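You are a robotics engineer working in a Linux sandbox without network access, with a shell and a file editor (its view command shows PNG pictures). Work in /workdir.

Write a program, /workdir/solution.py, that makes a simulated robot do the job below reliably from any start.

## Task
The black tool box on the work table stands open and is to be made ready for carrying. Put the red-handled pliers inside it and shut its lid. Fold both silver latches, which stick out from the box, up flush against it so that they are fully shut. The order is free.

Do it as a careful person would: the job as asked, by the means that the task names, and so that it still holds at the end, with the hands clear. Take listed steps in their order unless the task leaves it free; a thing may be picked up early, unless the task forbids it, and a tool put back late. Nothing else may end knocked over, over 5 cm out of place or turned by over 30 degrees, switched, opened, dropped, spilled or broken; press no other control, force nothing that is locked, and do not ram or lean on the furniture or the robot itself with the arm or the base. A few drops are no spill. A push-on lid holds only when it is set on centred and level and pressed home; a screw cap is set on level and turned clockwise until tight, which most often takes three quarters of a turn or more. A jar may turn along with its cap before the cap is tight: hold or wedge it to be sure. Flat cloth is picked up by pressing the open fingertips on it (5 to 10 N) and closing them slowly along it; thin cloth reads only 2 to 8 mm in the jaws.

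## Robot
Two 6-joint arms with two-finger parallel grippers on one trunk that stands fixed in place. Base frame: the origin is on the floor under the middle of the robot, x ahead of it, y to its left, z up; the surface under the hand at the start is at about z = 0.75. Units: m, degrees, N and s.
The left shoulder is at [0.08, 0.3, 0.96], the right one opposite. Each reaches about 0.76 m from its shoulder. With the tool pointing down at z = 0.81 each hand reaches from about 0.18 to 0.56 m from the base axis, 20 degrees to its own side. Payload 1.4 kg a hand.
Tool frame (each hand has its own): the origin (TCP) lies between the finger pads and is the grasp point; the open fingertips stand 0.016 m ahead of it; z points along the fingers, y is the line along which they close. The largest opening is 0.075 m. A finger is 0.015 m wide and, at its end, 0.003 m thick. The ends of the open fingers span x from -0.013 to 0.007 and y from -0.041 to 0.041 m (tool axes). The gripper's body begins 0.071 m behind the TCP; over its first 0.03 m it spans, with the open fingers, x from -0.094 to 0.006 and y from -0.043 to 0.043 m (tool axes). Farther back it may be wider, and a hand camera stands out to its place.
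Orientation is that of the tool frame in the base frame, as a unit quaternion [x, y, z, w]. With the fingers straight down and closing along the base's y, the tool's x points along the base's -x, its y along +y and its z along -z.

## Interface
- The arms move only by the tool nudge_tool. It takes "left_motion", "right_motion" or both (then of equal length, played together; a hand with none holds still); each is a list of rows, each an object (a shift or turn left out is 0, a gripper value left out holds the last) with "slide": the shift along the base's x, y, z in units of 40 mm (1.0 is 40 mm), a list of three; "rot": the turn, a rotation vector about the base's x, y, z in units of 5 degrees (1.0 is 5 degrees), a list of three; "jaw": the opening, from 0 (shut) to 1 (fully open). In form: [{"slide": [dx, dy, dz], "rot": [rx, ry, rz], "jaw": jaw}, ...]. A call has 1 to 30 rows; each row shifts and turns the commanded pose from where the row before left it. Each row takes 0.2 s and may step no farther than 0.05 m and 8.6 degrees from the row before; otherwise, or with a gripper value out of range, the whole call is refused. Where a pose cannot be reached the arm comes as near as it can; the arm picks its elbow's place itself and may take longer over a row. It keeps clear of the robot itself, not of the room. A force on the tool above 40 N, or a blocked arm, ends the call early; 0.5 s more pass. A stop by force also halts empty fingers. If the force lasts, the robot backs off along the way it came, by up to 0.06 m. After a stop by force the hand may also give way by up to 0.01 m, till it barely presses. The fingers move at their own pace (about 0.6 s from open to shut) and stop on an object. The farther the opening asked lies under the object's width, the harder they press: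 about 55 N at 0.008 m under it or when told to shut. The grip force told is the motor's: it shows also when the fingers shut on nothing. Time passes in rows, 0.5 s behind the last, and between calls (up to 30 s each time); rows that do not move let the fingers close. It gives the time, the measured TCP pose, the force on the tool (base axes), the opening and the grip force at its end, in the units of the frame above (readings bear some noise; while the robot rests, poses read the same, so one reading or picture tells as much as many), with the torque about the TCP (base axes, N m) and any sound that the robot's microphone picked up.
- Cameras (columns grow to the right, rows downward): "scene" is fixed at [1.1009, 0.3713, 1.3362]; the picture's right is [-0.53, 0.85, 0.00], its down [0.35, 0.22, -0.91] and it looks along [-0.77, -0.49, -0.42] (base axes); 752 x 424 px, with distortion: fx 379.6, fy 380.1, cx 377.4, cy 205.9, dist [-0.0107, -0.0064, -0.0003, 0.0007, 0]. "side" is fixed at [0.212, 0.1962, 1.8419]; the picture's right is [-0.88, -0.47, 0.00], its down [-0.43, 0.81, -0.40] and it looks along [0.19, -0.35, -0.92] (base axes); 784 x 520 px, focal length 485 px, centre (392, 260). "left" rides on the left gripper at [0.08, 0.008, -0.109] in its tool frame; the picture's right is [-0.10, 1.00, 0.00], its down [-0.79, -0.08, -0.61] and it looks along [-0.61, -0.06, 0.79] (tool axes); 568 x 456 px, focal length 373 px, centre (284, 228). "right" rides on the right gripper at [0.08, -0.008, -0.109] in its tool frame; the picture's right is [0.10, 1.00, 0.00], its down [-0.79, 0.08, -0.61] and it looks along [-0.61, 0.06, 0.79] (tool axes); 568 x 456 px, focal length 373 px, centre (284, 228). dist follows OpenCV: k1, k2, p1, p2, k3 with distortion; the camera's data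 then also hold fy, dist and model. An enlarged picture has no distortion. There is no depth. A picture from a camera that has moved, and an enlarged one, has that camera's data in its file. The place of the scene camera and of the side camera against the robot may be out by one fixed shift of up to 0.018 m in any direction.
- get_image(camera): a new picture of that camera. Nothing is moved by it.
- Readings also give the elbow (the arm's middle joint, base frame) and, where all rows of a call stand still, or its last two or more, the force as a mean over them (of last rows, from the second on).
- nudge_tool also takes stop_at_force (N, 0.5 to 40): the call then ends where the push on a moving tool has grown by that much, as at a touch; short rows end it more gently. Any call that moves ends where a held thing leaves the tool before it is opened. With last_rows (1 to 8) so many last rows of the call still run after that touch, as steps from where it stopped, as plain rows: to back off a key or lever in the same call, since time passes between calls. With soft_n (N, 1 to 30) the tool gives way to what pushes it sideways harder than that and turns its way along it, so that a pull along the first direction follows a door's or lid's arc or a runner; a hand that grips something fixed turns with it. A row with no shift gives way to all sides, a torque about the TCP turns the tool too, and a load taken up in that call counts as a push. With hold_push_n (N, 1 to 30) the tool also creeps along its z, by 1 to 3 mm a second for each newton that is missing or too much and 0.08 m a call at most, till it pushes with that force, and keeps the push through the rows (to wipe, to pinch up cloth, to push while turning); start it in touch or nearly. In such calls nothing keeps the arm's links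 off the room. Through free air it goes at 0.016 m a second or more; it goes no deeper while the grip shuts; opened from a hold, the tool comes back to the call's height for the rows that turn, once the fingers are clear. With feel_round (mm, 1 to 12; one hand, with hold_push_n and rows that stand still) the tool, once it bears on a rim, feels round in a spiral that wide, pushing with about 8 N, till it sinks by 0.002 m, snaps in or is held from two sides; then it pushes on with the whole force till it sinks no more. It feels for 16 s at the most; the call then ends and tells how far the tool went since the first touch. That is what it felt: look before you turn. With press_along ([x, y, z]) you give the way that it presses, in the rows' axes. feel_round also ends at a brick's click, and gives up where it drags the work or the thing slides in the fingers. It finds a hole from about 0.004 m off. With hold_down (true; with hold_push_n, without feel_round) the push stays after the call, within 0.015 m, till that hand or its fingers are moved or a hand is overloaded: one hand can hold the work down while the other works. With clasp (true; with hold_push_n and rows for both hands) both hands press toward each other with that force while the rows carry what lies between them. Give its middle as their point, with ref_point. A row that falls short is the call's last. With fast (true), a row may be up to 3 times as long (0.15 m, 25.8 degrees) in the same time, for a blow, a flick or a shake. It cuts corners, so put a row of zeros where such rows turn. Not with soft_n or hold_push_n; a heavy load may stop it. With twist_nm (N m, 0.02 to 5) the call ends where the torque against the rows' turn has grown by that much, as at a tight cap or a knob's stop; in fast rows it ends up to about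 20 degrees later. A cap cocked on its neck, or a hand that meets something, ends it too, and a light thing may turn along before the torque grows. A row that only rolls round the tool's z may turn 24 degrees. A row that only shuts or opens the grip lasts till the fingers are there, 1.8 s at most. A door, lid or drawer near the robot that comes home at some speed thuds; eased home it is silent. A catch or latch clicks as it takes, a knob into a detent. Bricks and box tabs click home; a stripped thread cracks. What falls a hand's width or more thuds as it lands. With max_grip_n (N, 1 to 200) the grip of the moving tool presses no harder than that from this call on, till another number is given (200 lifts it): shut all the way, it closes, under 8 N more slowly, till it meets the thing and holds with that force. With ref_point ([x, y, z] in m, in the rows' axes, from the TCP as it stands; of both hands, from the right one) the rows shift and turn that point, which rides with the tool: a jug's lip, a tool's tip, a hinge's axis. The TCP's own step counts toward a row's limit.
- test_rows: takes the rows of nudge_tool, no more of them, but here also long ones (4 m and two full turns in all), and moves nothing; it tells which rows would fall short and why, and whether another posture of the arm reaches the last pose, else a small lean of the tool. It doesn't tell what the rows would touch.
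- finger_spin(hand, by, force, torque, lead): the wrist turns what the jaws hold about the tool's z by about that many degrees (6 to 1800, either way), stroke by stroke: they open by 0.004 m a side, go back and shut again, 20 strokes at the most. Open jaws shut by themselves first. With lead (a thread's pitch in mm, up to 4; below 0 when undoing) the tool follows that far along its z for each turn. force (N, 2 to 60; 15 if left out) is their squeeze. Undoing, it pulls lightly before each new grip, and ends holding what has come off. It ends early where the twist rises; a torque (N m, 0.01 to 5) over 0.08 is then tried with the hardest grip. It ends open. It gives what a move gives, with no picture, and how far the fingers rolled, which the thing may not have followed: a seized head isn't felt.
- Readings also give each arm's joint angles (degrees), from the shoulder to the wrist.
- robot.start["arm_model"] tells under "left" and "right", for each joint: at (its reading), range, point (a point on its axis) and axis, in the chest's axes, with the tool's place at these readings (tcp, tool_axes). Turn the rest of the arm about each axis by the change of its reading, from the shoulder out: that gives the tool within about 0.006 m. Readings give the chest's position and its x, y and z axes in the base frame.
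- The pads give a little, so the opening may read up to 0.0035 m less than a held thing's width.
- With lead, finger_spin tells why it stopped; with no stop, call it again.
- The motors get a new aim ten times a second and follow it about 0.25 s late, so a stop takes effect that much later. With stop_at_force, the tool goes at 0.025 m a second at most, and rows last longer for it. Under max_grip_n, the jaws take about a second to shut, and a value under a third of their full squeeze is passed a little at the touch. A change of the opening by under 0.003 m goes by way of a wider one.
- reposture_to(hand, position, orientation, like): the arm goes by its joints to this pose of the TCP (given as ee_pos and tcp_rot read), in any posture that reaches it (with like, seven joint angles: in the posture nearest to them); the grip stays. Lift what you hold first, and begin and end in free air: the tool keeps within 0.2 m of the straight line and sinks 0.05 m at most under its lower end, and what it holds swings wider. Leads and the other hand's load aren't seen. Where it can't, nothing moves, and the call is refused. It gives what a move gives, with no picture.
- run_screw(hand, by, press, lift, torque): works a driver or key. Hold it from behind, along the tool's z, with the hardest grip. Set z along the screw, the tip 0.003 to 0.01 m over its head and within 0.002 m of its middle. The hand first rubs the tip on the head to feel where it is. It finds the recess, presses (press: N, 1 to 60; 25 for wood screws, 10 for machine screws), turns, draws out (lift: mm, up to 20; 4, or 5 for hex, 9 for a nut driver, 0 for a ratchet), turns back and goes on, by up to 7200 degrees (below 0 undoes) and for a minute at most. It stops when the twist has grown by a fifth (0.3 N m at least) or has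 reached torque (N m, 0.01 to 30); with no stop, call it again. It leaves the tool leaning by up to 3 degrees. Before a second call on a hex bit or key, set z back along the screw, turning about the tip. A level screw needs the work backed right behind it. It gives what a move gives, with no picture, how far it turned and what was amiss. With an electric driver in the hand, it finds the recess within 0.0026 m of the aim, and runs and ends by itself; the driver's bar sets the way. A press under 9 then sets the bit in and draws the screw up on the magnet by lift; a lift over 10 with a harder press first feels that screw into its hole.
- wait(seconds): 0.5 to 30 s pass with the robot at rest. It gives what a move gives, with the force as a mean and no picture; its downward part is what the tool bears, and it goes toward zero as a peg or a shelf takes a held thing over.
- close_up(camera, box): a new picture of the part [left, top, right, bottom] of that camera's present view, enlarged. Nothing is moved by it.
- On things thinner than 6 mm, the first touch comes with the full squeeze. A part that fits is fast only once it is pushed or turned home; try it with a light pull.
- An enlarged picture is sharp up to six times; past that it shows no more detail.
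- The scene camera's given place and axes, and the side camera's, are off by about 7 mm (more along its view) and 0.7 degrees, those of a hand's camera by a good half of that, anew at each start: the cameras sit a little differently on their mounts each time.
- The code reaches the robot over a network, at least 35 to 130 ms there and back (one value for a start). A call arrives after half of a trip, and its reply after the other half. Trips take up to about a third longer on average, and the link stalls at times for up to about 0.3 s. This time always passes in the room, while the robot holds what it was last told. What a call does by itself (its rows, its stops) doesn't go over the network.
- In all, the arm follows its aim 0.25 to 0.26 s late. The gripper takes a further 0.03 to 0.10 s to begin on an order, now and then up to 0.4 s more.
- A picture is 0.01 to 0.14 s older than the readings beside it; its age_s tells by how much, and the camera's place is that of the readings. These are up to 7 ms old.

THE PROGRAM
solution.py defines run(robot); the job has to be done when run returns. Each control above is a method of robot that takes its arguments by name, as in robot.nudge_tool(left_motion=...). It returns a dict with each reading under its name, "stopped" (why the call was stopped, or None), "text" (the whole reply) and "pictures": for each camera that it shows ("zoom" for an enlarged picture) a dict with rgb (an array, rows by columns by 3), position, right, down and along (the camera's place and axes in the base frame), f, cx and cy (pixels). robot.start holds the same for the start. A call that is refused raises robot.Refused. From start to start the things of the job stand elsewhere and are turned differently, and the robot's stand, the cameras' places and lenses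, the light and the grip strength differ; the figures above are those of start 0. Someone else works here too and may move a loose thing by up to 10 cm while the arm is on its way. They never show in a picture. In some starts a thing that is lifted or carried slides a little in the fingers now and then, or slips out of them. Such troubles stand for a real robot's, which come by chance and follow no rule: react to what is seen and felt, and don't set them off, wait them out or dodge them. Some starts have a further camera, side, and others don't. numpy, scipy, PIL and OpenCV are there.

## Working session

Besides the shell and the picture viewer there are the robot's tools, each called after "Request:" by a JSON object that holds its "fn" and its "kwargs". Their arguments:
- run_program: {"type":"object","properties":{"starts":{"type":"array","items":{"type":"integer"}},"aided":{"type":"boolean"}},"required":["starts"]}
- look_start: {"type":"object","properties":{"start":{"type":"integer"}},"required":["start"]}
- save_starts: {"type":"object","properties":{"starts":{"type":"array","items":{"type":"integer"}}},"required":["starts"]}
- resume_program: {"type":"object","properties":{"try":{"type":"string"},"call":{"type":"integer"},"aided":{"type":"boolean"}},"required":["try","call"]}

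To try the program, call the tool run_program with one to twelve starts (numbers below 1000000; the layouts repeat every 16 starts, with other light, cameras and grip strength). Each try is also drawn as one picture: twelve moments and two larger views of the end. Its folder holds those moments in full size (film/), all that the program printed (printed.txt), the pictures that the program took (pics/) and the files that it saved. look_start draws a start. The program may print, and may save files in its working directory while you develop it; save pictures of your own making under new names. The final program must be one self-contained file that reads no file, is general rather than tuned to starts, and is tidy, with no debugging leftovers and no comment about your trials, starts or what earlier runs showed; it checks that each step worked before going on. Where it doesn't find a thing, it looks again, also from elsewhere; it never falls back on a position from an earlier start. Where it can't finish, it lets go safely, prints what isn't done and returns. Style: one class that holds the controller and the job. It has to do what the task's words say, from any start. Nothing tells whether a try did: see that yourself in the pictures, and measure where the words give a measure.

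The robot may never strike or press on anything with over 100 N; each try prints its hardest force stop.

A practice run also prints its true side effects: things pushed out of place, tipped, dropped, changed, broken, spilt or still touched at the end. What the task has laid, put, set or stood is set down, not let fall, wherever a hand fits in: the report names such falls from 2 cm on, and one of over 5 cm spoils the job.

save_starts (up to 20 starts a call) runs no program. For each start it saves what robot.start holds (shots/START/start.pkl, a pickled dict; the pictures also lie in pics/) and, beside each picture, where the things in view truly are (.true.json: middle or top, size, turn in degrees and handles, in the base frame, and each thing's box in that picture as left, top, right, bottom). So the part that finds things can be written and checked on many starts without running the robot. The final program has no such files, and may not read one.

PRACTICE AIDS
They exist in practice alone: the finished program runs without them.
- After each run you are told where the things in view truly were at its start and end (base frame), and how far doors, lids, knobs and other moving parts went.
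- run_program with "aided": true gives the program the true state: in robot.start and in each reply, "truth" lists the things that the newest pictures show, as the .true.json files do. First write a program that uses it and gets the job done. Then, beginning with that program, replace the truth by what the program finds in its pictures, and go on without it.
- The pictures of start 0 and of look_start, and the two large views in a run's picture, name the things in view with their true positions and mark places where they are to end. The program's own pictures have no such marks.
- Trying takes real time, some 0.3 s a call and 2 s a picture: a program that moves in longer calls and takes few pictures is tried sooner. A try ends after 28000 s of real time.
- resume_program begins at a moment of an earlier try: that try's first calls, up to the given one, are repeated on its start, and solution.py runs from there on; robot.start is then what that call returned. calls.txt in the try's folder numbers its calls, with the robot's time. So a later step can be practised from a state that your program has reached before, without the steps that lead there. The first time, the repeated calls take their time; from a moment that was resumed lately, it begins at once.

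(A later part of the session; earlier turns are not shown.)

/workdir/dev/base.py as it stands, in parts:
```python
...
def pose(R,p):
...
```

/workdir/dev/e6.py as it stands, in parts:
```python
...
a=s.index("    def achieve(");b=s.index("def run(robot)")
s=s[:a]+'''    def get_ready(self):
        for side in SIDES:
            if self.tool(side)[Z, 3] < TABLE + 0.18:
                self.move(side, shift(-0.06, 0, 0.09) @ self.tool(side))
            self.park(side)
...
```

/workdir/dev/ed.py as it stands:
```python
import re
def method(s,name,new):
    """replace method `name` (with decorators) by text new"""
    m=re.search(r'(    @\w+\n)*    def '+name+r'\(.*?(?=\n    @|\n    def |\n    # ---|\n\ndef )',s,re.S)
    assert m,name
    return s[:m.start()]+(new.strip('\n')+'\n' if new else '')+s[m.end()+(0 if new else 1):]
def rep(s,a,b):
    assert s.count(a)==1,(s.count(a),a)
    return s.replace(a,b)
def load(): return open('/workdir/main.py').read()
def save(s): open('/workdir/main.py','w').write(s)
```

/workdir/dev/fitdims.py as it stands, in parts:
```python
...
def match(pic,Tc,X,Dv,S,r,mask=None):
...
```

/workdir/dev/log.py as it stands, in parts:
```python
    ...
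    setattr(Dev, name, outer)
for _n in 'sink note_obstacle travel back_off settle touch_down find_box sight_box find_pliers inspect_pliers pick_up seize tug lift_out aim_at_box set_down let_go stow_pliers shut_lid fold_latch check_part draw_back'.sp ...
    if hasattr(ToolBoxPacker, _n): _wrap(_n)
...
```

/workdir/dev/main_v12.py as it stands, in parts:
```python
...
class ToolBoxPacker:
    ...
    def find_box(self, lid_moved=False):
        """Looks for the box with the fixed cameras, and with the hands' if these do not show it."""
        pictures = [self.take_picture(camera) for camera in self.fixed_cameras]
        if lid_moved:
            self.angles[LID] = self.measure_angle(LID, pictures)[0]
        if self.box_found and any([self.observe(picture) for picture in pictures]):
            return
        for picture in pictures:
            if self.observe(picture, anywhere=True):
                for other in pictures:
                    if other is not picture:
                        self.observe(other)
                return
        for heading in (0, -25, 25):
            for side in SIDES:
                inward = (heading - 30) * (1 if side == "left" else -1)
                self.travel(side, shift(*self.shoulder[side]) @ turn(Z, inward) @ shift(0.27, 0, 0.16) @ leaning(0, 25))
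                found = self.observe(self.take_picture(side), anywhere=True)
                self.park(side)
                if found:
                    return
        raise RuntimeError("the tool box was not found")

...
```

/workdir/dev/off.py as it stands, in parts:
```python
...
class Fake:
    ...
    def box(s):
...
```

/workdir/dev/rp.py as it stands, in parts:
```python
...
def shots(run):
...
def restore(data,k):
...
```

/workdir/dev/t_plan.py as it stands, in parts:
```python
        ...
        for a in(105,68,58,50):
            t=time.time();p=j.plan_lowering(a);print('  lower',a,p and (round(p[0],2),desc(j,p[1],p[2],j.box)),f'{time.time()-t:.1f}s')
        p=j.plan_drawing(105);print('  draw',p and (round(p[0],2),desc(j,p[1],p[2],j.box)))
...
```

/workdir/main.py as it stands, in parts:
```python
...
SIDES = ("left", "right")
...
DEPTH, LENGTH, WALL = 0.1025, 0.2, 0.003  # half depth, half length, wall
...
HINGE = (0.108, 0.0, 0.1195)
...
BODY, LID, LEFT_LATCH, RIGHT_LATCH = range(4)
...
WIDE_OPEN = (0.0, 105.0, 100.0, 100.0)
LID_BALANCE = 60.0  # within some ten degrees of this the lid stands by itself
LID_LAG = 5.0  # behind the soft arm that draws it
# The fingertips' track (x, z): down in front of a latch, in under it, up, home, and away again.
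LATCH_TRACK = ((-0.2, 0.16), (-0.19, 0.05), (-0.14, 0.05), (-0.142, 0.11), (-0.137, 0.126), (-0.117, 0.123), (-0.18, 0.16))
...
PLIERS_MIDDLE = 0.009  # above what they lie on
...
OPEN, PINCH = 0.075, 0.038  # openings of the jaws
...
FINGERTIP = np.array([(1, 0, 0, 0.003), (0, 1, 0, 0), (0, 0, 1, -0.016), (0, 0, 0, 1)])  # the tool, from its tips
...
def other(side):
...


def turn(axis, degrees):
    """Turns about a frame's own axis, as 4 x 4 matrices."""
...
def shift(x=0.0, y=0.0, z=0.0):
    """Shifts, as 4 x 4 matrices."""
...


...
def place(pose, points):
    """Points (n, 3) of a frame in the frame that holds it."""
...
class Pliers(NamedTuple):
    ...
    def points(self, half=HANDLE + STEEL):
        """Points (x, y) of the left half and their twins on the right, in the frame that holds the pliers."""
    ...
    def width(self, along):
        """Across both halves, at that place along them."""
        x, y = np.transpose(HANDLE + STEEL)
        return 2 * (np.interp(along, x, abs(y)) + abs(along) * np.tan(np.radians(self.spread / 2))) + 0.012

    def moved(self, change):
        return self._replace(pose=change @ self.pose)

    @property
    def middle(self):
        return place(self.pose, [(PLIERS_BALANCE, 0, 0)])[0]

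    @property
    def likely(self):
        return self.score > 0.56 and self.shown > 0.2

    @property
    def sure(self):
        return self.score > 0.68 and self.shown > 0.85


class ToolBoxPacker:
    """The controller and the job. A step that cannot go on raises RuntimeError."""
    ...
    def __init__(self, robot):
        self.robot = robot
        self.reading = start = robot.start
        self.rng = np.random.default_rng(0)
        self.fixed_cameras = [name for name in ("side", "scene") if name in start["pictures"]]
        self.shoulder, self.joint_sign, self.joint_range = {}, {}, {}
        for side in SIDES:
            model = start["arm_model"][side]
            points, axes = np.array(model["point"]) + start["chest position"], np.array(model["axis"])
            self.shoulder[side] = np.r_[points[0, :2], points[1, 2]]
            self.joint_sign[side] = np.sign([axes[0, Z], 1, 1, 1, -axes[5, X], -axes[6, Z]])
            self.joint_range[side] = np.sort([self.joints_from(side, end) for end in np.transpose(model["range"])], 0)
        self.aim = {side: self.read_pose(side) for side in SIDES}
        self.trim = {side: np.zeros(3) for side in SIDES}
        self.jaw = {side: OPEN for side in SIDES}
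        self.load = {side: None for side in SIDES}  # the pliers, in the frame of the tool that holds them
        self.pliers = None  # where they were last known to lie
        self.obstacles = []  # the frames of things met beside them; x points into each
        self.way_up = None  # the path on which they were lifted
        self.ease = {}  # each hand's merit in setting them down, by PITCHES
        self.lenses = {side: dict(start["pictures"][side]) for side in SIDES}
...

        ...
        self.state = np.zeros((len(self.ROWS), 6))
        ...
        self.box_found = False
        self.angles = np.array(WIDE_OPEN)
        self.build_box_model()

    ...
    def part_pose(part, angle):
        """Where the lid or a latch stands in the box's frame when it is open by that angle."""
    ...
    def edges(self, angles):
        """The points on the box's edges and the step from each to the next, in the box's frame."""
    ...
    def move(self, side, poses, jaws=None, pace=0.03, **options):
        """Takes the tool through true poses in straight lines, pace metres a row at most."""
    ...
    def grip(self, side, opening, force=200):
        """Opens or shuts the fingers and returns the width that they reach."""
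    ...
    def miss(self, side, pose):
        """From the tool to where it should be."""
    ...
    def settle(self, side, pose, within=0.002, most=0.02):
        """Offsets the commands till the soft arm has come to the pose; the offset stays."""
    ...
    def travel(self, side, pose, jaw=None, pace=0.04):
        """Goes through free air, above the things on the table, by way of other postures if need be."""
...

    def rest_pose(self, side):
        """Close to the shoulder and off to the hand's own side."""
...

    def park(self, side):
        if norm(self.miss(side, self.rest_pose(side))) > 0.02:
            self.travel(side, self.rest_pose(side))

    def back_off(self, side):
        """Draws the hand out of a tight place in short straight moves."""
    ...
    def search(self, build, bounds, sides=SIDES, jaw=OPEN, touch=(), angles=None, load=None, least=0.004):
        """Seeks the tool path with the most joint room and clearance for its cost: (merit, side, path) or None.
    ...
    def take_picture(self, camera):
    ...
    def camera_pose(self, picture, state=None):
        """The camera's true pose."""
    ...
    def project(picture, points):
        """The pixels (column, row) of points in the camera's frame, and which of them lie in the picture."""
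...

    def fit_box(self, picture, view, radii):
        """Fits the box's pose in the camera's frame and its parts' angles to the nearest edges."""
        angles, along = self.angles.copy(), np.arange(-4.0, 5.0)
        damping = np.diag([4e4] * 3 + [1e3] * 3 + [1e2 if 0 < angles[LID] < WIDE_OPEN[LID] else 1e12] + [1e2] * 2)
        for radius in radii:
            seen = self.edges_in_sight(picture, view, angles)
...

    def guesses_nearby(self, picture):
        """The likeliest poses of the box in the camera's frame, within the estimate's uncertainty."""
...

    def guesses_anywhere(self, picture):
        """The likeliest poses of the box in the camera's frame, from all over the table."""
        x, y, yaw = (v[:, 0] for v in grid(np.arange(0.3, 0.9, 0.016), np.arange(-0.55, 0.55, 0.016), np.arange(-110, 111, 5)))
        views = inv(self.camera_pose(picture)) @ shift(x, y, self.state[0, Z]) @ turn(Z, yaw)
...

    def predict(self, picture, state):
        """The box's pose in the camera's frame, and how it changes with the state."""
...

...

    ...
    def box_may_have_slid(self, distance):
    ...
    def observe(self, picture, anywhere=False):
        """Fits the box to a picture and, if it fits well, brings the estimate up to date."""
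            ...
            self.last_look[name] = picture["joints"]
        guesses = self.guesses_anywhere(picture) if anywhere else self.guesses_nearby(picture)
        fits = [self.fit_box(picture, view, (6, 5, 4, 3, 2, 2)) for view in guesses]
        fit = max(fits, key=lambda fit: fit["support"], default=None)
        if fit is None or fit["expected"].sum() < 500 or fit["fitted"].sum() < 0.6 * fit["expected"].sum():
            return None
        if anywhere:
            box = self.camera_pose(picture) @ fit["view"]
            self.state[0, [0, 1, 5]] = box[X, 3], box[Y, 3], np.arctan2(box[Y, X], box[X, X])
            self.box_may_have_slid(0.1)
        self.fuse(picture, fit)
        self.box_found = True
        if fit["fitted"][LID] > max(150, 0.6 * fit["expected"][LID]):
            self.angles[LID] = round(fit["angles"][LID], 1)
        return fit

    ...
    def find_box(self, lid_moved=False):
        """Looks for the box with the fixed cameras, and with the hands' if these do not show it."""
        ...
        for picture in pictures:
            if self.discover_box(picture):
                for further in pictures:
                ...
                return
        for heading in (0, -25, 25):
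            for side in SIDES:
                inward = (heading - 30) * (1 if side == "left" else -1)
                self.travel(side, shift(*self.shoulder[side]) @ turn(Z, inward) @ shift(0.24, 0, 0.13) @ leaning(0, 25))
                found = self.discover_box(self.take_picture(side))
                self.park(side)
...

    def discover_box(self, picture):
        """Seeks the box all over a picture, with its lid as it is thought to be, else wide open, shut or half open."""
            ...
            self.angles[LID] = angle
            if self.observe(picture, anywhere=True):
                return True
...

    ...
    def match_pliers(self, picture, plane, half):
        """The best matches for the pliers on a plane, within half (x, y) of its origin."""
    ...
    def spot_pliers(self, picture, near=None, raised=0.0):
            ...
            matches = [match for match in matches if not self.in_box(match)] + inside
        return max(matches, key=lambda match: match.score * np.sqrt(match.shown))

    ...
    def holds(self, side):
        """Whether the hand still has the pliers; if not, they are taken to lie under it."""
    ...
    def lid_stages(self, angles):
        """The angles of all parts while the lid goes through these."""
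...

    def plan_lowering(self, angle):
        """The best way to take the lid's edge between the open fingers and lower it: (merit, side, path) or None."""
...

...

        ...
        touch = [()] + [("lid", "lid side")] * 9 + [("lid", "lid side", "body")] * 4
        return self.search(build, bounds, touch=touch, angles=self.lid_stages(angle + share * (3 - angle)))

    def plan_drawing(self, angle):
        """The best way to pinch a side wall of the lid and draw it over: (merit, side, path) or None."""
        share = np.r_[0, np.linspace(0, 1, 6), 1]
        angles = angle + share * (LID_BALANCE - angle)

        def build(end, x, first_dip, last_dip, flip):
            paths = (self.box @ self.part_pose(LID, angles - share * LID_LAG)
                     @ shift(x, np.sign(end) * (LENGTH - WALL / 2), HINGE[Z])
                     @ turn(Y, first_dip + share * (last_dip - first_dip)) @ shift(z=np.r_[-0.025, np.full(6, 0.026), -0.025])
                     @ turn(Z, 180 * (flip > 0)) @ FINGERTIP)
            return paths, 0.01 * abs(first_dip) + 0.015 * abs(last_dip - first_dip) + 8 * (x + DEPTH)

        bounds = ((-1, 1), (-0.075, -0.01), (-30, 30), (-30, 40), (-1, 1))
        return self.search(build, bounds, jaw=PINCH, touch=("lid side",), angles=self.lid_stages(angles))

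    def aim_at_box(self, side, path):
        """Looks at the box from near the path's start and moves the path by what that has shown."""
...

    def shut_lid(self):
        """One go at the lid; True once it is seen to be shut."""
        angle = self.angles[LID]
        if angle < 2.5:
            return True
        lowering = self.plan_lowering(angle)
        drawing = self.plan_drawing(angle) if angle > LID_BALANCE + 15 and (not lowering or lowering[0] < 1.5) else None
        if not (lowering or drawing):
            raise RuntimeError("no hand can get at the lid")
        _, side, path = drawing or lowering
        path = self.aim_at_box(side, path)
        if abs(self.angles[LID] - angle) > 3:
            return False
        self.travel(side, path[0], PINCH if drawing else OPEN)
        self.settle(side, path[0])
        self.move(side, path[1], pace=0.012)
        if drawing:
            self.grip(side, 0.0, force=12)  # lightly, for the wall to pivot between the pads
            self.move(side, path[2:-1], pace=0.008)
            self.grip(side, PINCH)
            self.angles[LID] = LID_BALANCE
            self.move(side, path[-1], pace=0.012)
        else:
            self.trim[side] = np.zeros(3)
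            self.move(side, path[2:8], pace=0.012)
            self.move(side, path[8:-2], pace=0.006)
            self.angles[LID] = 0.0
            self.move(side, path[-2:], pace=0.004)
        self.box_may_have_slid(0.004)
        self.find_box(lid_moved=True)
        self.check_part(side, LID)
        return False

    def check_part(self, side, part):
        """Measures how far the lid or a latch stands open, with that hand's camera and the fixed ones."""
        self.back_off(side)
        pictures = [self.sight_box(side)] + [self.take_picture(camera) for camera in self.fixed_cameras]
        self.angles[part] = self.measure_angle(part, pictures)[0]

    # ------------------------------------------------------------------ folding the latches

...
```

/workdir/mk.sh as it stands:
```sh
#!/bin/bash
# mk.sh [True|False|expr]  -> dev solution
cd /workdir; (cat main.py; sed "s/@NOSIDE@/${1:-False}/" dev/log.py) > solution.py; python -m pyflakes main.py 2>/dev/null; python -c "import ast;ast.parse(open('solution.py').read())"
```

```bash
cd /workdir && grep -n 'observe .* True q 0.60' runs/*/log.txt; cat dev/t_box.py; cat > dev/t12.py <<'E'
from off import *
for i in map(int,sys.argv[1:]):
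    r=Fake(i,False);j=ToolBoxPacker(r);p=j.take_picture('scene');t=time.time()
    fits=[j.fit_box(p,v,(6,5,4,3,2,2)) for v in j.guesses_anywhere(p)]
    out=[]
    for f in sorted(fits,key=lambda f:-f['support']):
        B=j.camera_pose(p)@f['view'];e=norm(B[:2,3]-r.box()[:2]);a=np.degrees(np.arctan2(B[1,0],B[0,0])-r.box()[5])
        out.append(f"{'T' if e<.04 and abs(a)<6 else 'F'} q{f['fitted'].sum()/f['expected'].sum():.2f} n{f['expected'].sum():.0f}")
    print(i,out,f'{time.time()-t:.1f}',flush=True)
E
export OMP_NUM_THREADS=1 OPENBLAS_NUM_THREADS=1; cd dev; python t12.py $(seq 0 29) > /tmp/a.txt & python t12.py $(seq 30 58) 60 > /tmp/b.txt; wait; cat /tmp/a.txt /tmp/b.txt
```

```text
runs/014_start102/log.txt:607:  observe scene True q 0.60 n [1207. 1618.    0.    0.] ang [  0.   33.7 100.  100. ] box [0.897 0.05  0.746] [ 4.3  2.4 89.7] 
from off import *
import glob
ids=sorted(int(f.split('/')[-1]) for f in glob.glob('/workdir/shots/*'))
ids=ids[int(sys.argv[1])::int(sys.argv[2])]
for i in ids:
    out=f'{i:3d}'
    for cam in('scene','side'):
        r=Fake(i);j=ToolBoxPacker(r);t=time.time();pic=j.take_picture(cam)
        fits=[j.fit_box(pic,v,(6,5,4,3,2,2)) for v in j.guesses_anywhere(pic)]
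        def err(f):
            d=to_vector(inv(j.box_from(r.box()))@j.camera_pose(pic)@f['view']);return norm(d[:3])*1000,np.degrees(norm(d[3:]))
        f=max(fits,key=lambda f:f['support']);e=err(f)
        bad=[g['fitted'].sum()/g['expected'].sum() for g in fits if err(g)[0]>50 or err(g)[1]>6]
        out+=f" | {cam} err {e[0]:4.0f} {e[1]:4.1f} q {f['fitted'].sum()/f['expected'].sum():.2f} n {f['expected'].sum():5.0f} lid {f['angles'][1]:.0f} badq {max(bad,default=0):.2f} t {time.time()-t:.1f}"
    print(out,flush=True)
0 ['T q0.85 n2787', 'T q0.84 n2804', 'T q0.85 n2783', 'T q0.83 n2803', 'T q0.55 n2940'] 2.5
1 ['T q0.90 n2963', 'T q0.90 n2963', 'T q0.89 n2955', 'T q0.89 n2955', 'T q0.89 n2947'] 2.6
2 ['T q0.76 n3038', 'T q0.75 n3037', 'T q0.75 n3039', 'T q0.74 n3042', 'T q0.74 n3042'] 2.5
3 ['T q0.88 n3072', 'T q0.88 n3072', 'T q0.88 n3074', 'T q0.88 n3073', 'T q0.87 n3072'] 2.5
4 ['T q0.82 n3096', 'T q0.82 n3096', 'T q0.82 n3096', 'T q0.82 n3096', 'T q0.82 n3096'] 2.6
5 ['T q0.95 n2313', 'T q0.95 n2313', 'T q0.94 n2313', 'T q0.94 n2311', 'T q0.94 n2313'] 2.5
6 ['T q0.86 n2122', 'T q0.86 n2121', 'T q0.86 n2122', 'F q0.52 n2280', 'F q0.50 n2298'] 2.6
7 ['T q0.82 n3112', 'T q0.80 n3110', 'T q0.80 n3111', 'T q0.80 n3110', 'T q0.79 n3110'] 2.5
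8 ['T q0.84 n2879', 'T q0.83 n2877', 'T q0.82 n2885', 'T q0.82 n2884', 'T q0.81 n2886'] 2.6
9 ['T q0.91 n2807', 'T q0.91 n2807', 'T q0.91 n2807', 'T q0.91 n2807', 'T q0.90 n2804'] 2.4
10 ['T q0.80 n3019', 'T q0.80 n3019', 'T q0.80 n3020', 'T q0.80 n3020', 'T q0.79 n3020'] 2.4
11 ['T q0.81 n2906', 'T q0.81 n2915', 'T q0.80 n2914', 'T q0.79 n2914', 'T q0.79 n2910'] 2.3
12 ['T q0.93 n1121', 'T q0.93 n1122', 'T q0.92 n1130', 'T q0.91 n1122', 'T q0.89 n1128'] 2.4
13 ['T q0.74 n2865', 'T q0.73 n2873', 'T q0.72 n2872', 'F q0.48 n3084', 'F q0.47 n1683'] 2.3
14 ['T q0.76 n2992', 'T q0.75 n2989', 'T q0.74 n3007', 'T q0.74 n3000', 'T q0.74 n2993'] 2.5
15 ['T q0.80 n2951', 'T q0.80 n2951', 'T q0.80 n2951', 'T q0.79 n2953', 'T q0.79 n2954'] 2.7
16 ['T q0.92 n2919', 'T q0.91 n2918', 'T q0.91 n2918', 'T q0.91 n2918', 'T q0.91 n2917'] 2.6
17 ['T q0.84 n2855', 'T q0.83 n2855', 'T q0.82 n2850', 'T q0.82 n2852', 'T q0.76 n2861'] 2.5
18 ['T q0.88 n2878', 'T q0.88 n2879', 'T q0.88 n2878', 'T q0.88 n2878', 'T q0.87 n2878'] 2.6
19 ['T q0.92 n2999', 'T q0.92 n2987', 'T q0.92 n2992', 'F q0.66 n3213', 'F q0.65 n3201'] 2.9
20 ['T q0.77 n2930', 'T q0.76 n2943', 'T q0.76 n2919', 'T q0.76 n2914', 'T q0.74 n2972'] 2.6
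21 ['T q0.89 n2833', 'T q0.89 n2842', 'T q0.89 n2839', 'F q0.44 n2046', 'F q0.41 n1878'] 2.5
22 ['T q0.92 n1249', 'F q0.51 n3017', 'F q0.50 n2996', 'F q0.62 n1056', 'F q0.46 n2902'] 2.6
23 ['T q0.85 n2832', 'T q0.85 n2834', 'F q0.46 n1922', 'F q0.46 n1796', 'F q0.44 n1869'] 2.4
24 ['T q0.89 n3091', 'T q0.88 n3078', 'T q0.88 n3078', 'T q0.88 n3079', 'T q0.88 n3079'] 2.8
25 ['T q0.81 n2884', 'T q0.81 n2887', 'T q0.80 n2885', 'T q0.80 n2887', 'T q0.80 n2886'] 2.6
26 ['T q0.87 n2959', 'T q0.86 n2959', 'T q0.86 n2961', 'T q0.86 n2960', 'T q0.86 n2959'] 2.7
27 ['T q0.92 n2919', 'T q0.92 n2918', 'T q0.91 n2918', 'T q0.91 n2918', 'T q0.91 n2918'] 2.6
28 ['T q0.78 n1370', 'T q0.76 n1381', 'F q0.46 n2406', 'F q0.44 n2565', 'F q0.44 n2395'] 2.6
29 ['T q0.82 n3073', 'T q0.82 n3074', 'T q0.81 n3073', 'T q0.80 n3074', 'T q0.80 n3075'] 2.7
30 ['T q0.90 n2866', 'T q0.90 n2866', 'T q0.90 n2865', 'T q0.90 n2862', 'T q0.90 n2866'] 2.7
31 ['T q0.78 n2745', 'T q0.76 n2749', 'T q0.75 n2747', 'T q0.75 n2771', 'T q0.66 n2828'] 2.3
32 ['T q0.89 n2958', 'T q0.89 n2958', 'T q0.88 n2958', 'T q0.88 n2958', 'T q0.88 n2958'] 2.4
33 ['T q0.79 n2907', 'T q0.77 n2908', 'T q0.77 n2909', 'T q0.77 n2909', 'T q0.76 n2908'] 2.3
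34 ['T q0.81 n2750', 'T q0.81 n2750', 'T q0.81 n2750', 'T q0.81 n2750', 'T q0.81 n2750'] 2.3
35 ['T q0.87 n2857', 'T q0.87 n2857', 'T q0.87 n2856', 'T q0.86 n2860', 'T q0.85 n2856'] 2.6
36 ['T q0.84 n3066', 'T q0.82 n3075', 'T q0.80 n3076', 'T q0.79 n3072', 'T q0.79 n3072'] 2.3
37 ['T q0.83 n2955', 'T q0.82 n2946', 'T q0.82 n2956', 'T q0.80 n2956', 'T q0.75 n2912'] 2.4
38 ['F q0.53 n2637', 'F q0.53 n2439', 'F q0.52 n2562', 'F q0.51 n2574', 'F q0.49 n2570'] 2.5
39 ['T q0.77 n3010', 'T q0.76 n3010', 'T q0.76 n3012', 'T q0.76 n3009', 'T q0.70 n2973'] 2.2
40 ['T q0.86 n3238', 'T q0.85 n3237', 'T q0.85 n3237', 'T q0.85 n3237', 'T q0.85 n3237'] 2.4
41 ['T q0.87 n2941', 'T q0.87 n2942', 'T q0.86 n2939', 'F q0.46 n1708', 'F q0.43 n1932'] 2.3
42 ['T q0.75 n2582', 'T q0.71 n2581', 'F q0.56 n1626', 'F q0.55 n1692', 'F q0.36 n2162'] 2.3
43 ['T q0.93 n2662', 'T q0.92 n2659', 'T q0.92 n2659', 'T q0.92 n2659', 'T q0.91 n2659'] 2.3
44 ['T q0.89 n2164', 'T q0.88 n2164', 'T q0.88 n2169', 'T q0.88 n2157', 'T q0.73 n2210'] 2.4
45 ['T q0.93 n2898', 'T q0.93 n2898', 'T q0.91 n2898', 'T q0.88 n2894', 'T q0.88 n2893'] 2.8
46 ['T q0.88 n2954', 'T q0.88 n2952', 'T q0.87 n2962', 'T q0.86 n2958', 'T q0.63 n3087'] 2.4
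47 ['T q0.89 n2928', 'T q0.89 n2928', 'T q0.89 n2928', 'T q0.89 n2927', 'T q0.89 n2927'] 2.6
48 ['T q0.82 n3060', 'T q0.82 n3061', 'T q0.82 n3061', 'T q0.81 n3059', 'T q0.81 n3062'] 2.6
49 ['T q0.81 n2902', 'T q0.80 n2903', 'T q0.80 n2902', 'T q0.79 n2905', 'T q0.78 n2904'] 2.5
50 ['T q0.92 n3042', 'T q0.92 n3013', 'T q0.91 n3053', 'T q0.91 n3054', 'T q0.90 n3059'] 3.1
51 ['T q0.86 n2841', 'T q0.86 n2840', 'T q0.86 n2841', 'T q0.86 n2840', 'T q0.85 n2835'] 2.7
52 ['T q0.81 n2903', 'T q0.79 n2906', 'T q0.79 n2905', 'T q0.79 n2906', 'T q0.79 n2905'] 2.7
53 ['T q0.83 n2869', 'T q0.83 n2864', 'T q0.82 n2864', 'T q0.82 n2864', 'T q0.82 n2866'] 2.6
54 ['T q0.93 n1066', 'T q0.92 n1068', 'T q0.92 n1067', 'T q0.89 n1075', 'T q0.89 n1076'] 2.6
55 ['T q0.85 n2926', 'T q0.84 n2925', 'T q0.84 n2925', 'T q0.83 n2925', 'T q0.83 n2925'] 2.4
56 ['T q0.85 n2991', 'T q0.84 n2989', 'T q0.84 n2990', 'T q0.84 n2990', 'T q0.84 n2989'] 2.6
57 ['T q0.88 n2913', 'T q0.88 n2913', 'T q0.88 n2914', 'T q0.88 n2913', 'T q0.88 n2913'] 2.6
58 ['T q0.76 n2696', 'T q0.75 n2697', 'T q0.75 n2689', 'F q0.51 n1695', 'F q0.48 n1602'] 2.4
60 ['T q0.89 n1391', 'T q0.88 n1371', 'T q0.88 n1390', 'T q0.88 n1371', 'F q0.67 n1503'] 2.5
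```

```bash
cd /workdir && cat > dev/t13.py <<'E'
from off import *
for i in map(int,sys.argv[1:]):
    r=Fake(i,False);j=ToolBoxPacker(r);p=j.take_picture('scene');out=[]
    for lid in (0,60):
        j.angles[LID]=lid
        fits=[j.fit_box(p,v,(6,5,4,3,2,2)) for v in j.guesses_anywhere(p)]
        for f in sorted(fits,key=lambda f:-f['support'])[:1]:
            B=j.camera_pose(p)@f['view'];e=norm(B[:2,3]-r.box()[:2]);a=np.degrees(np.arctan2(B[1,0],B[0,0])-r.box()[5])
            out.append(f"{lid} {'T' if e<.04 and abs(a)<6 else 'F'} q{f['fitted'].sum()/f['expected'].sum():.2f} n{f['expected'].sum():.0f} {B[:3,3]} up{np.degrees(np.arccos(B[2,2])):.0f}")
    print(i,out,flush=True)
E
export OMP_NUM_THREADS=1 OPENBLAS_NUM_THREADS=1; cd dev; python t13.py 6 12 22 28 38 44 54 60 0 1 2 3 > /tmp/a.txt & python t13.py 4 5 7 8 9 10 11 13 14 15 19 42 > /tmp/b.txt; wait; cat /tmp/a.txt /tmp/b.txt
```

```text
6 ['0 F q0.72 n1201 [0.511 0.077 0.758] up1', '60 F q0.62 n2249 [0.505 0.039 0.78 ] up3']
12 ['0 F q0.60 n1404 [ 0.792 -0.529  0.775] up6', '60 F q0.54 n2502 [ 0.475 -0.516  0.778] up3']
22 ['0 F q0.61 n1539 [ 0.705 -0.431  0.773] up2', '60 F q0.49 n2535 [ 0.489 -0.425  0.77 ] up8']
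28 ['0 F q0.69 n1024 [ 0.734 -0.394  0.756] up3', '60 F q0.49 n952 [0.405 0.213 0.754] up13']
38 ['0 F q0.68 n1512 [ 0.71  -0.369  0.785] up5', '60 F q0.56 n2313 [ 0.498 -0.443  0.75 ] up4']
44 ['0 T q0.71 n1447 [0.593 0.155 0.745] up3', '60 F q0.65 n1405 [0.297 0.419 0.768] up3']
54 ['0 F q0.66 n1209 [ 0.581 -0.525  0.764] up3', '60 F q0.57 n1542 [ 0.792 -0.525  0.748] up3']
60 ['0 F q0.60 n1679 [ 0.599 -0.445  0.771] up2', '60 F q0.47 n2742 [ 0.357 -0.479  0.771] up3']
0 ['0 T q0.65 n1419 [ 0.572 -0.029  0.764] up1', '60 F q0.62 n1428 [ 0.296 -0.163  0.765] up3']
1 ['0 T q0.78 n1907 [0.579 0.043 0.77 ] up2', '60 T q0.70 n2923 [0.579 0.042 0.77 ] up2']
2 ['0 T q0.66 n2014 [0.638 0.073 0.782] up3', '60 T q0.63 n2260 [0.626 0.053 0.771] up1']
3 ['0 T q0.77 n1955 [ 0.598 -0.041  0.768] up2', '60 T q0.72 n2819 [ 0.601 -0.039  0.77 ] up2']
4 ['0 T q0.62 n1962 [0.658 0.023 0.776] up2', '60 T q0.68 n2813 [0.657 0.02  0.772] up3']
5 ['0 T q0.90 n993 [0.605 0.072 0.744] up2', '60 T q0.69 n1534 [0.613 0.087 0.77 ] up4']
7 ['0 T q0.68 n1974 [0.567 0.078 0.767] up3', '60 T q0.76 n2403 [0.563 0.074 0.764] up3']
8 ['0 T q0.65 n1472 [0.638 0.01  0.74 ] up3', '60 T q0.69 n2080 [0.651 0.02  0.765] up1']
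9 ['0 T q0.79 n1603 [0.645 0.077 0.722] up9', '60 T q0.73 n1994 [0.632 0.063 0.756] up3']
10 ['0 T q0.70 n1958 [0.599 0.043 0.772] up3', '60 T q0.67 n2755 [0.589 0.036 0.761] up3']
11 ['0 T q0.64 n1578 [0.536 0.067 0.756] up3', '60 T q0.65 n2234 [0.556 0.076 0.771] up3']
13 ['0 T q0.68 n1930 [0.591 0.048 0.774] up3', '60 T q0.66 n2606 [0.591 0.04  0.775] up2']
14 ['0 T q0.61 n1979 [ 0.583 -0.037  0.767] up2', '60 T q0.68 n2282 [ 0.592 -0.023  0.777] up2']
15 ['0 T q0.64 n1388 [ 0.613 -0.015  0.763] up1', '60 T q0.64 n2040 [ 0.614 -0.     0.776] up1']
19 ['0 T q0.81 n1751 [ 0.593 -0.018  0.779] up2', '60 T q0.78 n2990 [ 0.594 -0.017  0.779] up2']
42 ['0 F q0.62 n1511 [0.542 0.009 0.768] up3', '60 F q0.58 n2320 [0.524 0.127 0.74 ] up12']
```

```bash
cd /workdir && grep -n -e 'spot' -e 'picture #' -e '!!' -e 'seize' -e tug runs/014_start105/log.txt | cut -c1-150 | head -70; grep -h -o 'w 0.00[0-9]*\|w 0.0 \|w -0.0[0-9]*' runs/01[1-4]*/log.txt | sort | uniq -c
```

```text
8:  picture #0 scene
12:    picture #1 scene
13:    spot scene score 0.78 shown 1.00 at [ 0.39  -0.196  0.774] -128.1 spread 0 raised 0.000
17:      picture #2 right
19:      spot right score 0.84 shown 1.00 at [ 0.388 -0.188  0.774] -126.2 spread 0 raised 0.000
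36:      picture #3 right
41:      picture #4 right
43:      spot right score 0.89 shown 1.00 at [ 0.408 -0.194  0.763] -128.6 spread 0 raised 0.000
45:    seize ['right']
54:      picture #5 right
55:      spot right score 0.88 shown 0.89 at [ 0.413 -0.187  0.763] -128.7 spread 1 raised 0.000
62:      picture #6 right
63:      spot right score 0.26 shown 0.82 at [ 0.397 -0.24   0.8  ] -143.3 spread 25 raised 0.037
64:      spot right score 0.87 shown 0.90 at [ 0.414 -0.188  0.763] -128.9 spread 0 raised 0.000
66:        !! something lies too close beside the pliers
67:      !! something lies too close beside the pliers
68:    !! something lies too close beside the pliers
69:  !! something lies too close beside the pliers
79:  picture #7 scene
87:      picture #8 right
89:      spot right score 0.95 shown 1.00 at [ 0.409 -0.195  0.763] -127.4 spread 1 raised 0.000
99:      picture #9 right
104:      picture #10 right
106:      spot right score 0.91 shown 1.00 at [ 0.402 -0.194  0.764] -127.6 spread 1 raised 0.000
112:    seize ['right']
120:      picture #11 right
121:      spot right score 0.84 shown 0.98 at [ 0.409 -0.191  0.764] -127.7 spread 1 raised 0.000
134:      picture #12 right
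135:      spot right score 0.74 shown 0.46 at [ 0.426 -0.172  0.767] 48.9 spread 0 raised 0.003
136:      spot right score 0.74 shown 0.49 at [ 0.433 -0.165  0.764] 48.9 spread 0 raised 0.000
137:      !! the pliers have moved
138:    !! the pliers have moved
139:  !! the pliers have moved
150:  picture #13 scene
158:      picture #14 right
160:      spot right score 0.92 shown 1.00 at [ 0.409 -0.195  0.763] -127.4 spread 1 raised 0.000
170:      picture #15 right
175:      picture #16 right
177:      spot right score 0.94 shown 1.00 at [ 0.411 -0.195  0.763] -127.5 spread 0 raised 0.000
183:    seize ['right']
192:      picture #17 right
193:      spot right score 0.94 shown 0.78 at [ 0.413 -0.195  0.763] -128.8 spread 1 raised 0.000
206:      picture #18 right
207:      spot right score 0.89 shown 0.72 at [ 0.413 -0.194  0.764] -130.2 spread 2 raised 0.001
208:      spot right score 0.89 shown 0.72 at [ 0.414 -0.193  0.763] -130.3 spread 2 raised 0.000
210:    tug ['right']
223:      picture #19 right
225:      spot right score 0.97 shown 1.00 at [ 0.374 -0.165  0.764] -132.8 spread 0 raised 0.000
232:      picture #20 right
237:      picture #21 right
239:      spot right score 0.94 shown 1.00 at [ 0.371 -0.166  0.763] -133.7 spread 0 raised 0.000
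241:    seize ['right']
250:      picture #22 right
251:      spot right score 0.91 shown 0.87 at [ 0.375 -0.162  0.763] -133.3 spread 0 raised 0.000
265:      picture #23 right
266:      spot right score 0.82 shown 1.00 at [ 0.381 -0.156  0.759] -133.3 spread 1 raised -0.003
267:      spot right score 0.83 shown 1.00 at [ 0.376 -0.161  0.763] -133.2 spread 0 raised 0.000
286:      picture #24 right
287:      spot right score 0.82 shown 0.98 at [ 0.381 -0.156  0.759] -133.4 spread 1 raised -0.004
288:      spot right score 0.84 shown 0.96 at [ 0.376 -0.162  0.763] -133.4 spread 0 raised 0.000
295:      picture #25 scene
300:    picture #26 right
329:      picture #27 left
331:      spot left score 0.74 shown 1.00 at [0.664 0.04  0.768] -124.9 spread 1 raised 0.000
340:      picture #28 right
352:    picture #29 scene
360:      picture #30 right
362:    picture #31 scene
373:      picture #32 left
392:      picture #33 left
    289 w 0.0 
      6 w 0.0038
      4 w 0.0039
      6 w 0.004
```

```bash
cd /workdir/dev && python - <<'E'
from rp import *
np.set_printoptions(suppress=True,precision=3,linewidth=170)
d=shots('14:105')
j,p,t=restore(d,12)
near=j.pliers
for m in j.match_pliers(p,shift(*near.middle[:2],j.table+PLIERS_MIDDLE+0.003),(0.11,0.11)):
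    print(round(m.score,2),round(m.shown,2),m.middle,np.degrees(np.arctan2(m.pose[1,0],m.pose[0,0])).round(),m.spread)
print(near.middle)
im=p['rgb'][:,:,::-1].copy()
for u in j.project(p,place(inv(j.camera_pose(p)),near.points()))[0]: cv2.circle(im,(int(u[0]),int(u[1])),3,(0,255,0),-1)
cv2.imwrite('/workdir/v/a.jpg',im)
E
```

```text
0.61 0.68 [ 0.405 -0.197  0.767] -127.0 0.0
0.74 0.46 [ 0.427 -0.172  0.767] 48.0 0.0
0.58 0.29 [ 0.481 -0.188  0.767] 69.0 35.429601088121004
[ 0.405 -0.196  0.764]
```

View /workdir/v/a.jpg

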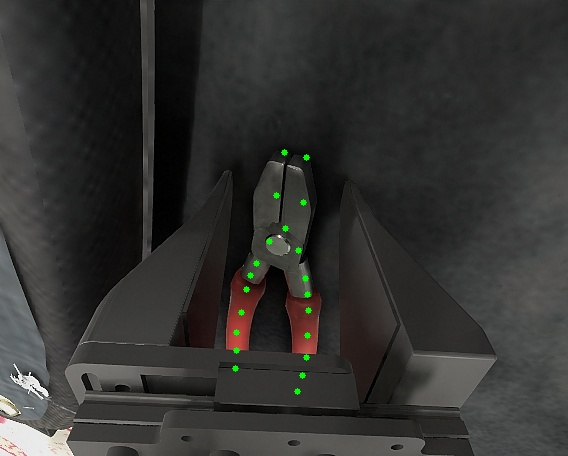

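```bash
cd /workdir && cp main.py dev/main_v13.py && cat > dev/e14.py <<'E'
from ed import *
s=load()
s=rep(s,'''LID_BALANCE = 60.0  # within some ten degrees of this the lid stands by itself
LID_LAG = 5.0  # behind the soft arm that draws it
''','''HANDOVER = 60.0  # a lid that is out of reach is drawn to this angle by one hand, for the other to take
''')
s=rep(s,'''        self.ease = {}  # each''','''        self.drawn = {}  # for a hand that holds the lid, the path on which it has drawn it
        self.ease = {}  # each''')
s=rep(s,'''        if norm(self.miss(side, self.rest_pose(side))) > 0.02:
''','''        if side in self.free_hands and norm(self.miss(side, self.rest_pose(side))) > 0.02:
''')
s=rep(s,'''    def rest_pose(self, side):''','''    @property
    def free_hands(self):
        return [side for side in SIDES if side not in self.drawn]

    def rest_pose(self, side):''')
# box search
s=rep(s,'''    def fit_box(self, picture, view, radii):
        """Fits the box's pose in the camera's frame and its parts' angles to the nearest edges."""
        angles, along = self.angles.copy(), np.arange(-4.0, 5.0)
''','''    def fit_box(self, picture, view, angles):
        """Fits the box's pose in the camera's frame and its parts' angles to the nearest edges."""
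        along = np.arange(-4.0, 5.0)
''')
s=rep(s,"for radius in radii:","for radius in (6, 5, 4, 3, 2, 2):")
a=s.index('    def guesses_anywhere');b=s.index('    def predict')
t=s[a:b].replace('self.angles','angles').replace('(self, picture)','(self, picture, angles)').replace('np.arange(0.3, 0.9, 0.016)','np.arange(0.3, 0.82, 0.016)')
s=s[:a]+t+s[b:]
s=rep(s,'''        guesses = self.guesses_anywhere(picture) if anywhere else self.guesses_nearby(picture)
        fits = [self.fit_box(picture, view, (6, 5, 4, 3, 2, 2)) for view in guesses]
        fit = max(fits, key=lambda fit: fit["support"], default=None)
        if fit is None or fit["expected"].sum() < 500 or fit["fitted"].sum() < 0.6 * fit["expected"].sum():
            return None
''','''        if anywhere:
            lids = {self.angles[LID], 0.0, WIDE_OPEN[LID]} if self.box_found else {self.angles[LID]}
            guesses = [(view, angles) for angles in self.lid_stages(list(lids)) for view in self.guesses_anywhere(picture, angles)]
        else:
            guesses = [(view, self.angles) for view in self.guesses_nearby(picture)]
        fit = max((self.fit_box(picture, *guess) for guess in guesses), key=lambda fit: fit["support"], default=None)
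        if not fit or fit["expected"].sum() < 500 or fit["fitted"].sum() < (0.72 if anywhere else 0.6) * fit["expected"].sum():
            return None
''')
s=rep(s,'''        if fit["fitted"][LID] > max(150,''','''        if anywhere or fit["fitted"][LID] > max(150,''')
s=rep(s,"if self.discover_box(picture):","if self.observe(picture, anywhere=True):")
s=rep(s,"found = self.discover_box(self.take_picture(side))","found = self.observe(self.take_picture(side), anywhere=True)")
s=rep(s,'''        for heading in (0, -25, 25):
            for side in SIDES:''','''        for heading in (0, -25, 25):
            for side in self.free_hands:''')
s=method(s,'discover_box','')
s=rep(s,'''        return max(matches, key=lambda match: match.score * np.sqrt(match.shown))''','''        heading = np.zeros(3) if near is None else near.pose[:3, X]
        return max(matches, key=lambda match: match.score * np.sqrt(match.shown) + 0.06 * match.pose[:3, X] @ heading)''')
# lid
s=rep(s,'def plan_lowering(self, angle):','def plan_lowering(self, angle, sides):')
s=rep(s,'return self.search(build, bounds, touch=touch, angles=self.lid_stages(angle + share * (3 - angle)))','return self.search(build, bounds, sides, touch=touch, angles=self.lid_stages(angle + share * (3 - angle)))')
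s=method(s,'plan_drawing','''
    def plan_drawing(self, angle):
        """The best way to pinch a side wall of the lid and draw it to the other hand: (merit, side, path) or None."""
        share = np.r_[0, np.linspace(0, 1, 6), 1]
        angles = angle + share * (HANDOVER - angle)

        def build(end, x, first_dip, last_dip, flip):
            paths = (self.box @ self.part_pose(LID, angles) @ shift(x, np.sign(end) * (LENGTH - WALL / 2), HINGE[Z])
                     @ turn(Y, first_dip + share * (last_dip - first_dip)) @ shift(z=np.r_[-0.025, np.full(6, 0.026), -0.04])
                     @ turn(Z, 180 * (flip > 0)) @ FINGERTIP)
            return paths, 0.01 * abs(first_dip) + 0.015 * abs(last_dip - first_dip) + 8 * (x + DEPTH)

        bounds = ((-1, 1), (-0.075, -0.01), (-30, 30), (-30, 40), (-1, 1))
        sides = [side for side in SIDES if self.plan_lowering(HANDOVER, [other(side)])]
        return self.search(build, bounds, sides, PINCH, ("lid side",), self.lid_stages(angles))
''')
s=method(s,'shut_lid','''
    def shut_lid(self):
        """One go at the lid; True once it is seen to be shut."""
        angle = self.angles[LID]
        if angle < 2.5:
            return True
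        lowering = self.plan_lowering(angle, self.free_hands)
        awkward = not (lowering and lowering[0] > 1.5 or self.drawn) and angle > HANDOVER + 15
        drawing = self.plan_drawing(angle) if awkward else None
        if not (lowering or drawing):
            raise RuntimeError("no hand can get at the lid")
        _, side, path = drawing or lowering
        path = self.aim_at_box(side, path)
        if abs(self.angles[LID] - angle) < 3:
            self.travel(side, path[0], PINCH if drawing else OPEN)
            self.settle(side, path[0])
            self.move(side, path[1], pace=0.012)
            (self.draw_lid if drawing else self.lower_lid)(side, path)
        return False

    def draw_lid(self, side, path):
        """Pinches the lid's wall, lightly so that it can pivot between the pads, draws it over and keeps holding it."""
        if self.grip(side, 0.0, force=12) < WALL / 2:
            raise RuntimeError("the lid's wall was not caught")
        self.move(side, path[2:-1], pace=0.008)
        self.drawn[side], self.angles[LID] = path, HANDOVER
        self.box_may_have_slid(0.004)
        self.find_box(lid_moved=True)

    def leave_lid(self, side, put_back=False):
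        """Lets go of the drawn lid: where it is, or after putting it back where it stood open."""
        path = self.drawn.pop(side)
        if put_back and self.reading[side + "_grip_width"] > WALL / 2:
            path = path[::-1]
            self.move(side, path[2:-1], pace=0.008)
            self.angles[LID] = WIDE_OPEN[LID]
        self.grip(side, PINCH)
        self.move(side, path[-1], pace=0.012)
        self.back_off(side)
        self.park(side)

    def lower_lid(self, side, path):
        """Lowers the lid, whose edge is between the open fingers, and slides them out from under it."""
        if self.drawn:
            self.leave_lid(other(side))
        self.trim[side] = np.zeros(3)
        self.move(side, path[2:8], pace=0.012)
        self.move(side, path[8:-2], pace=0.006)
        self.angles[LID] = 0.0
        self.move(side, path[-2:], pace=0.004)
        self.box_may_have_slid(0.004)
        self.find_box(lid_moved=True)
        self.check_part(side, LID)
''')
s=rep(s,'''        for side in SIDES:
            try:
                if not self.holds(side) and self.jaw[side] == 0:
''','''        for side in [*self.free_hands, *self.drawn]:
            try:
                if side in self.drawn:
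                    self.leave_lid(side, put_back=True)
                if not self.holds(side) and self.jaw[side] == 0:
''')
save(s)
E
cd dev && python e14.py && sed -i 's/fold_latch check_part/draw_lid leave_lid lower_lid fold_latch check_part/' log.py && sed -i 's/j.plan_lowering(a)/j.plan_lowering(a,SIDES)/' t_plan.py && export OMP_NUM_THREADS=1 OPENBLAS_NUM_THREADS=1 && python t_plan.py l 6 7 && grep -n 'BALANCE\|LID_LAG' ../main.py
```

```text
start 6 [0.591 0.139 0.   ]
  lower 105 None 0.5s
  lower 68 (np.float64(2.06), 'right room 14 [ 0.07  -0.175  0.296] z[ 0.2   0.97 -0.15] -> [-0.068 -0.177  0.165] z[ 0.21  0.98 -0.05]') 4.0s
  lower 58 (np.float64(2.26), 'left room 14 [0.035 0.165 0.293] z[ 0.61  0.   -0.79] -> [-0.075  0.169  0.162] z[ 0.98  0.14 -0.16]') 5.1s
  lower 50 (np.float64(2.41), 'left room 14 [0.008 0.055 0.282] z[ 0.64  0.01 -0.77] -> [-0.075  0.055  0.163] z[ 0.99  0.01 -0.14]') 5.4s
  draw (np.float64(0.77), 'left room 14 [0.173 0.198 0.263] z[ 0.94 -0.   -0.34] -> [0.077 0.198 0.269] z[ 1.   -0.    0.07]')
start 7 [ 0.552  0.07  -0.785]
  lower 105 (np.float64(2.08), 'right room 15 [ 0.182 -0.178  0.289] z[ 0.  1. -0.] -> [-0.062 -0.175  0.161] z[ 0.39  0.91 -0.18]') 2.8s
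  lower 68 (np.float64(2.09), 'right room 14 [ 0.065 -0.178  0.3  ] z[0. 1. 0.] -> [-0.063 -0.174  0.161] z[ 0.33  0.92 -0.19]') 4.8s
  lower 58 (np.float64(2.32), 'left room 14 [ 0.035 -0.054  0.293] z[ 0.61  0.02 -0.79] -> [-0.075 -0.056  0.163] z[ 0.99 -0.02 -0.13]') 4.9s
  lower 50 (np.float64(2.46), 'left room 14 [0.008 0.056 0.282] z[ 0.65  0.06 -0.76] -> [-0.078  0.055  0.165] z[ 1.   -0.01 -0.05]') 5.0s
  draw (np.float64(0.62), 'left room 12 [ 0.171 -0.198  0.258] z[ 0.9  -0.   -0.44] -> [ 0.078 -0.198  0.265] z[1.   0.   0.02]')
36:PLIERS_BALANCE = -0.052  # where they are carried
149:        return place(self.pose, [(PLIERS_BALANCE, 0, 0)])[0]
1045:                cost += 0.07 * abs(lean) + 40 * abs(along - PLIERS_BALANCE) - np.interp(pitch, PITCHES, ease)
1058:            loads = [Pliers(inv(shift(PLIERS_BALANCE) @ self.hold(pitch))) for pitch in PITCHES]
```

```bash
cd /workdir && ./mk.sh True
```

```text
(no output)
```

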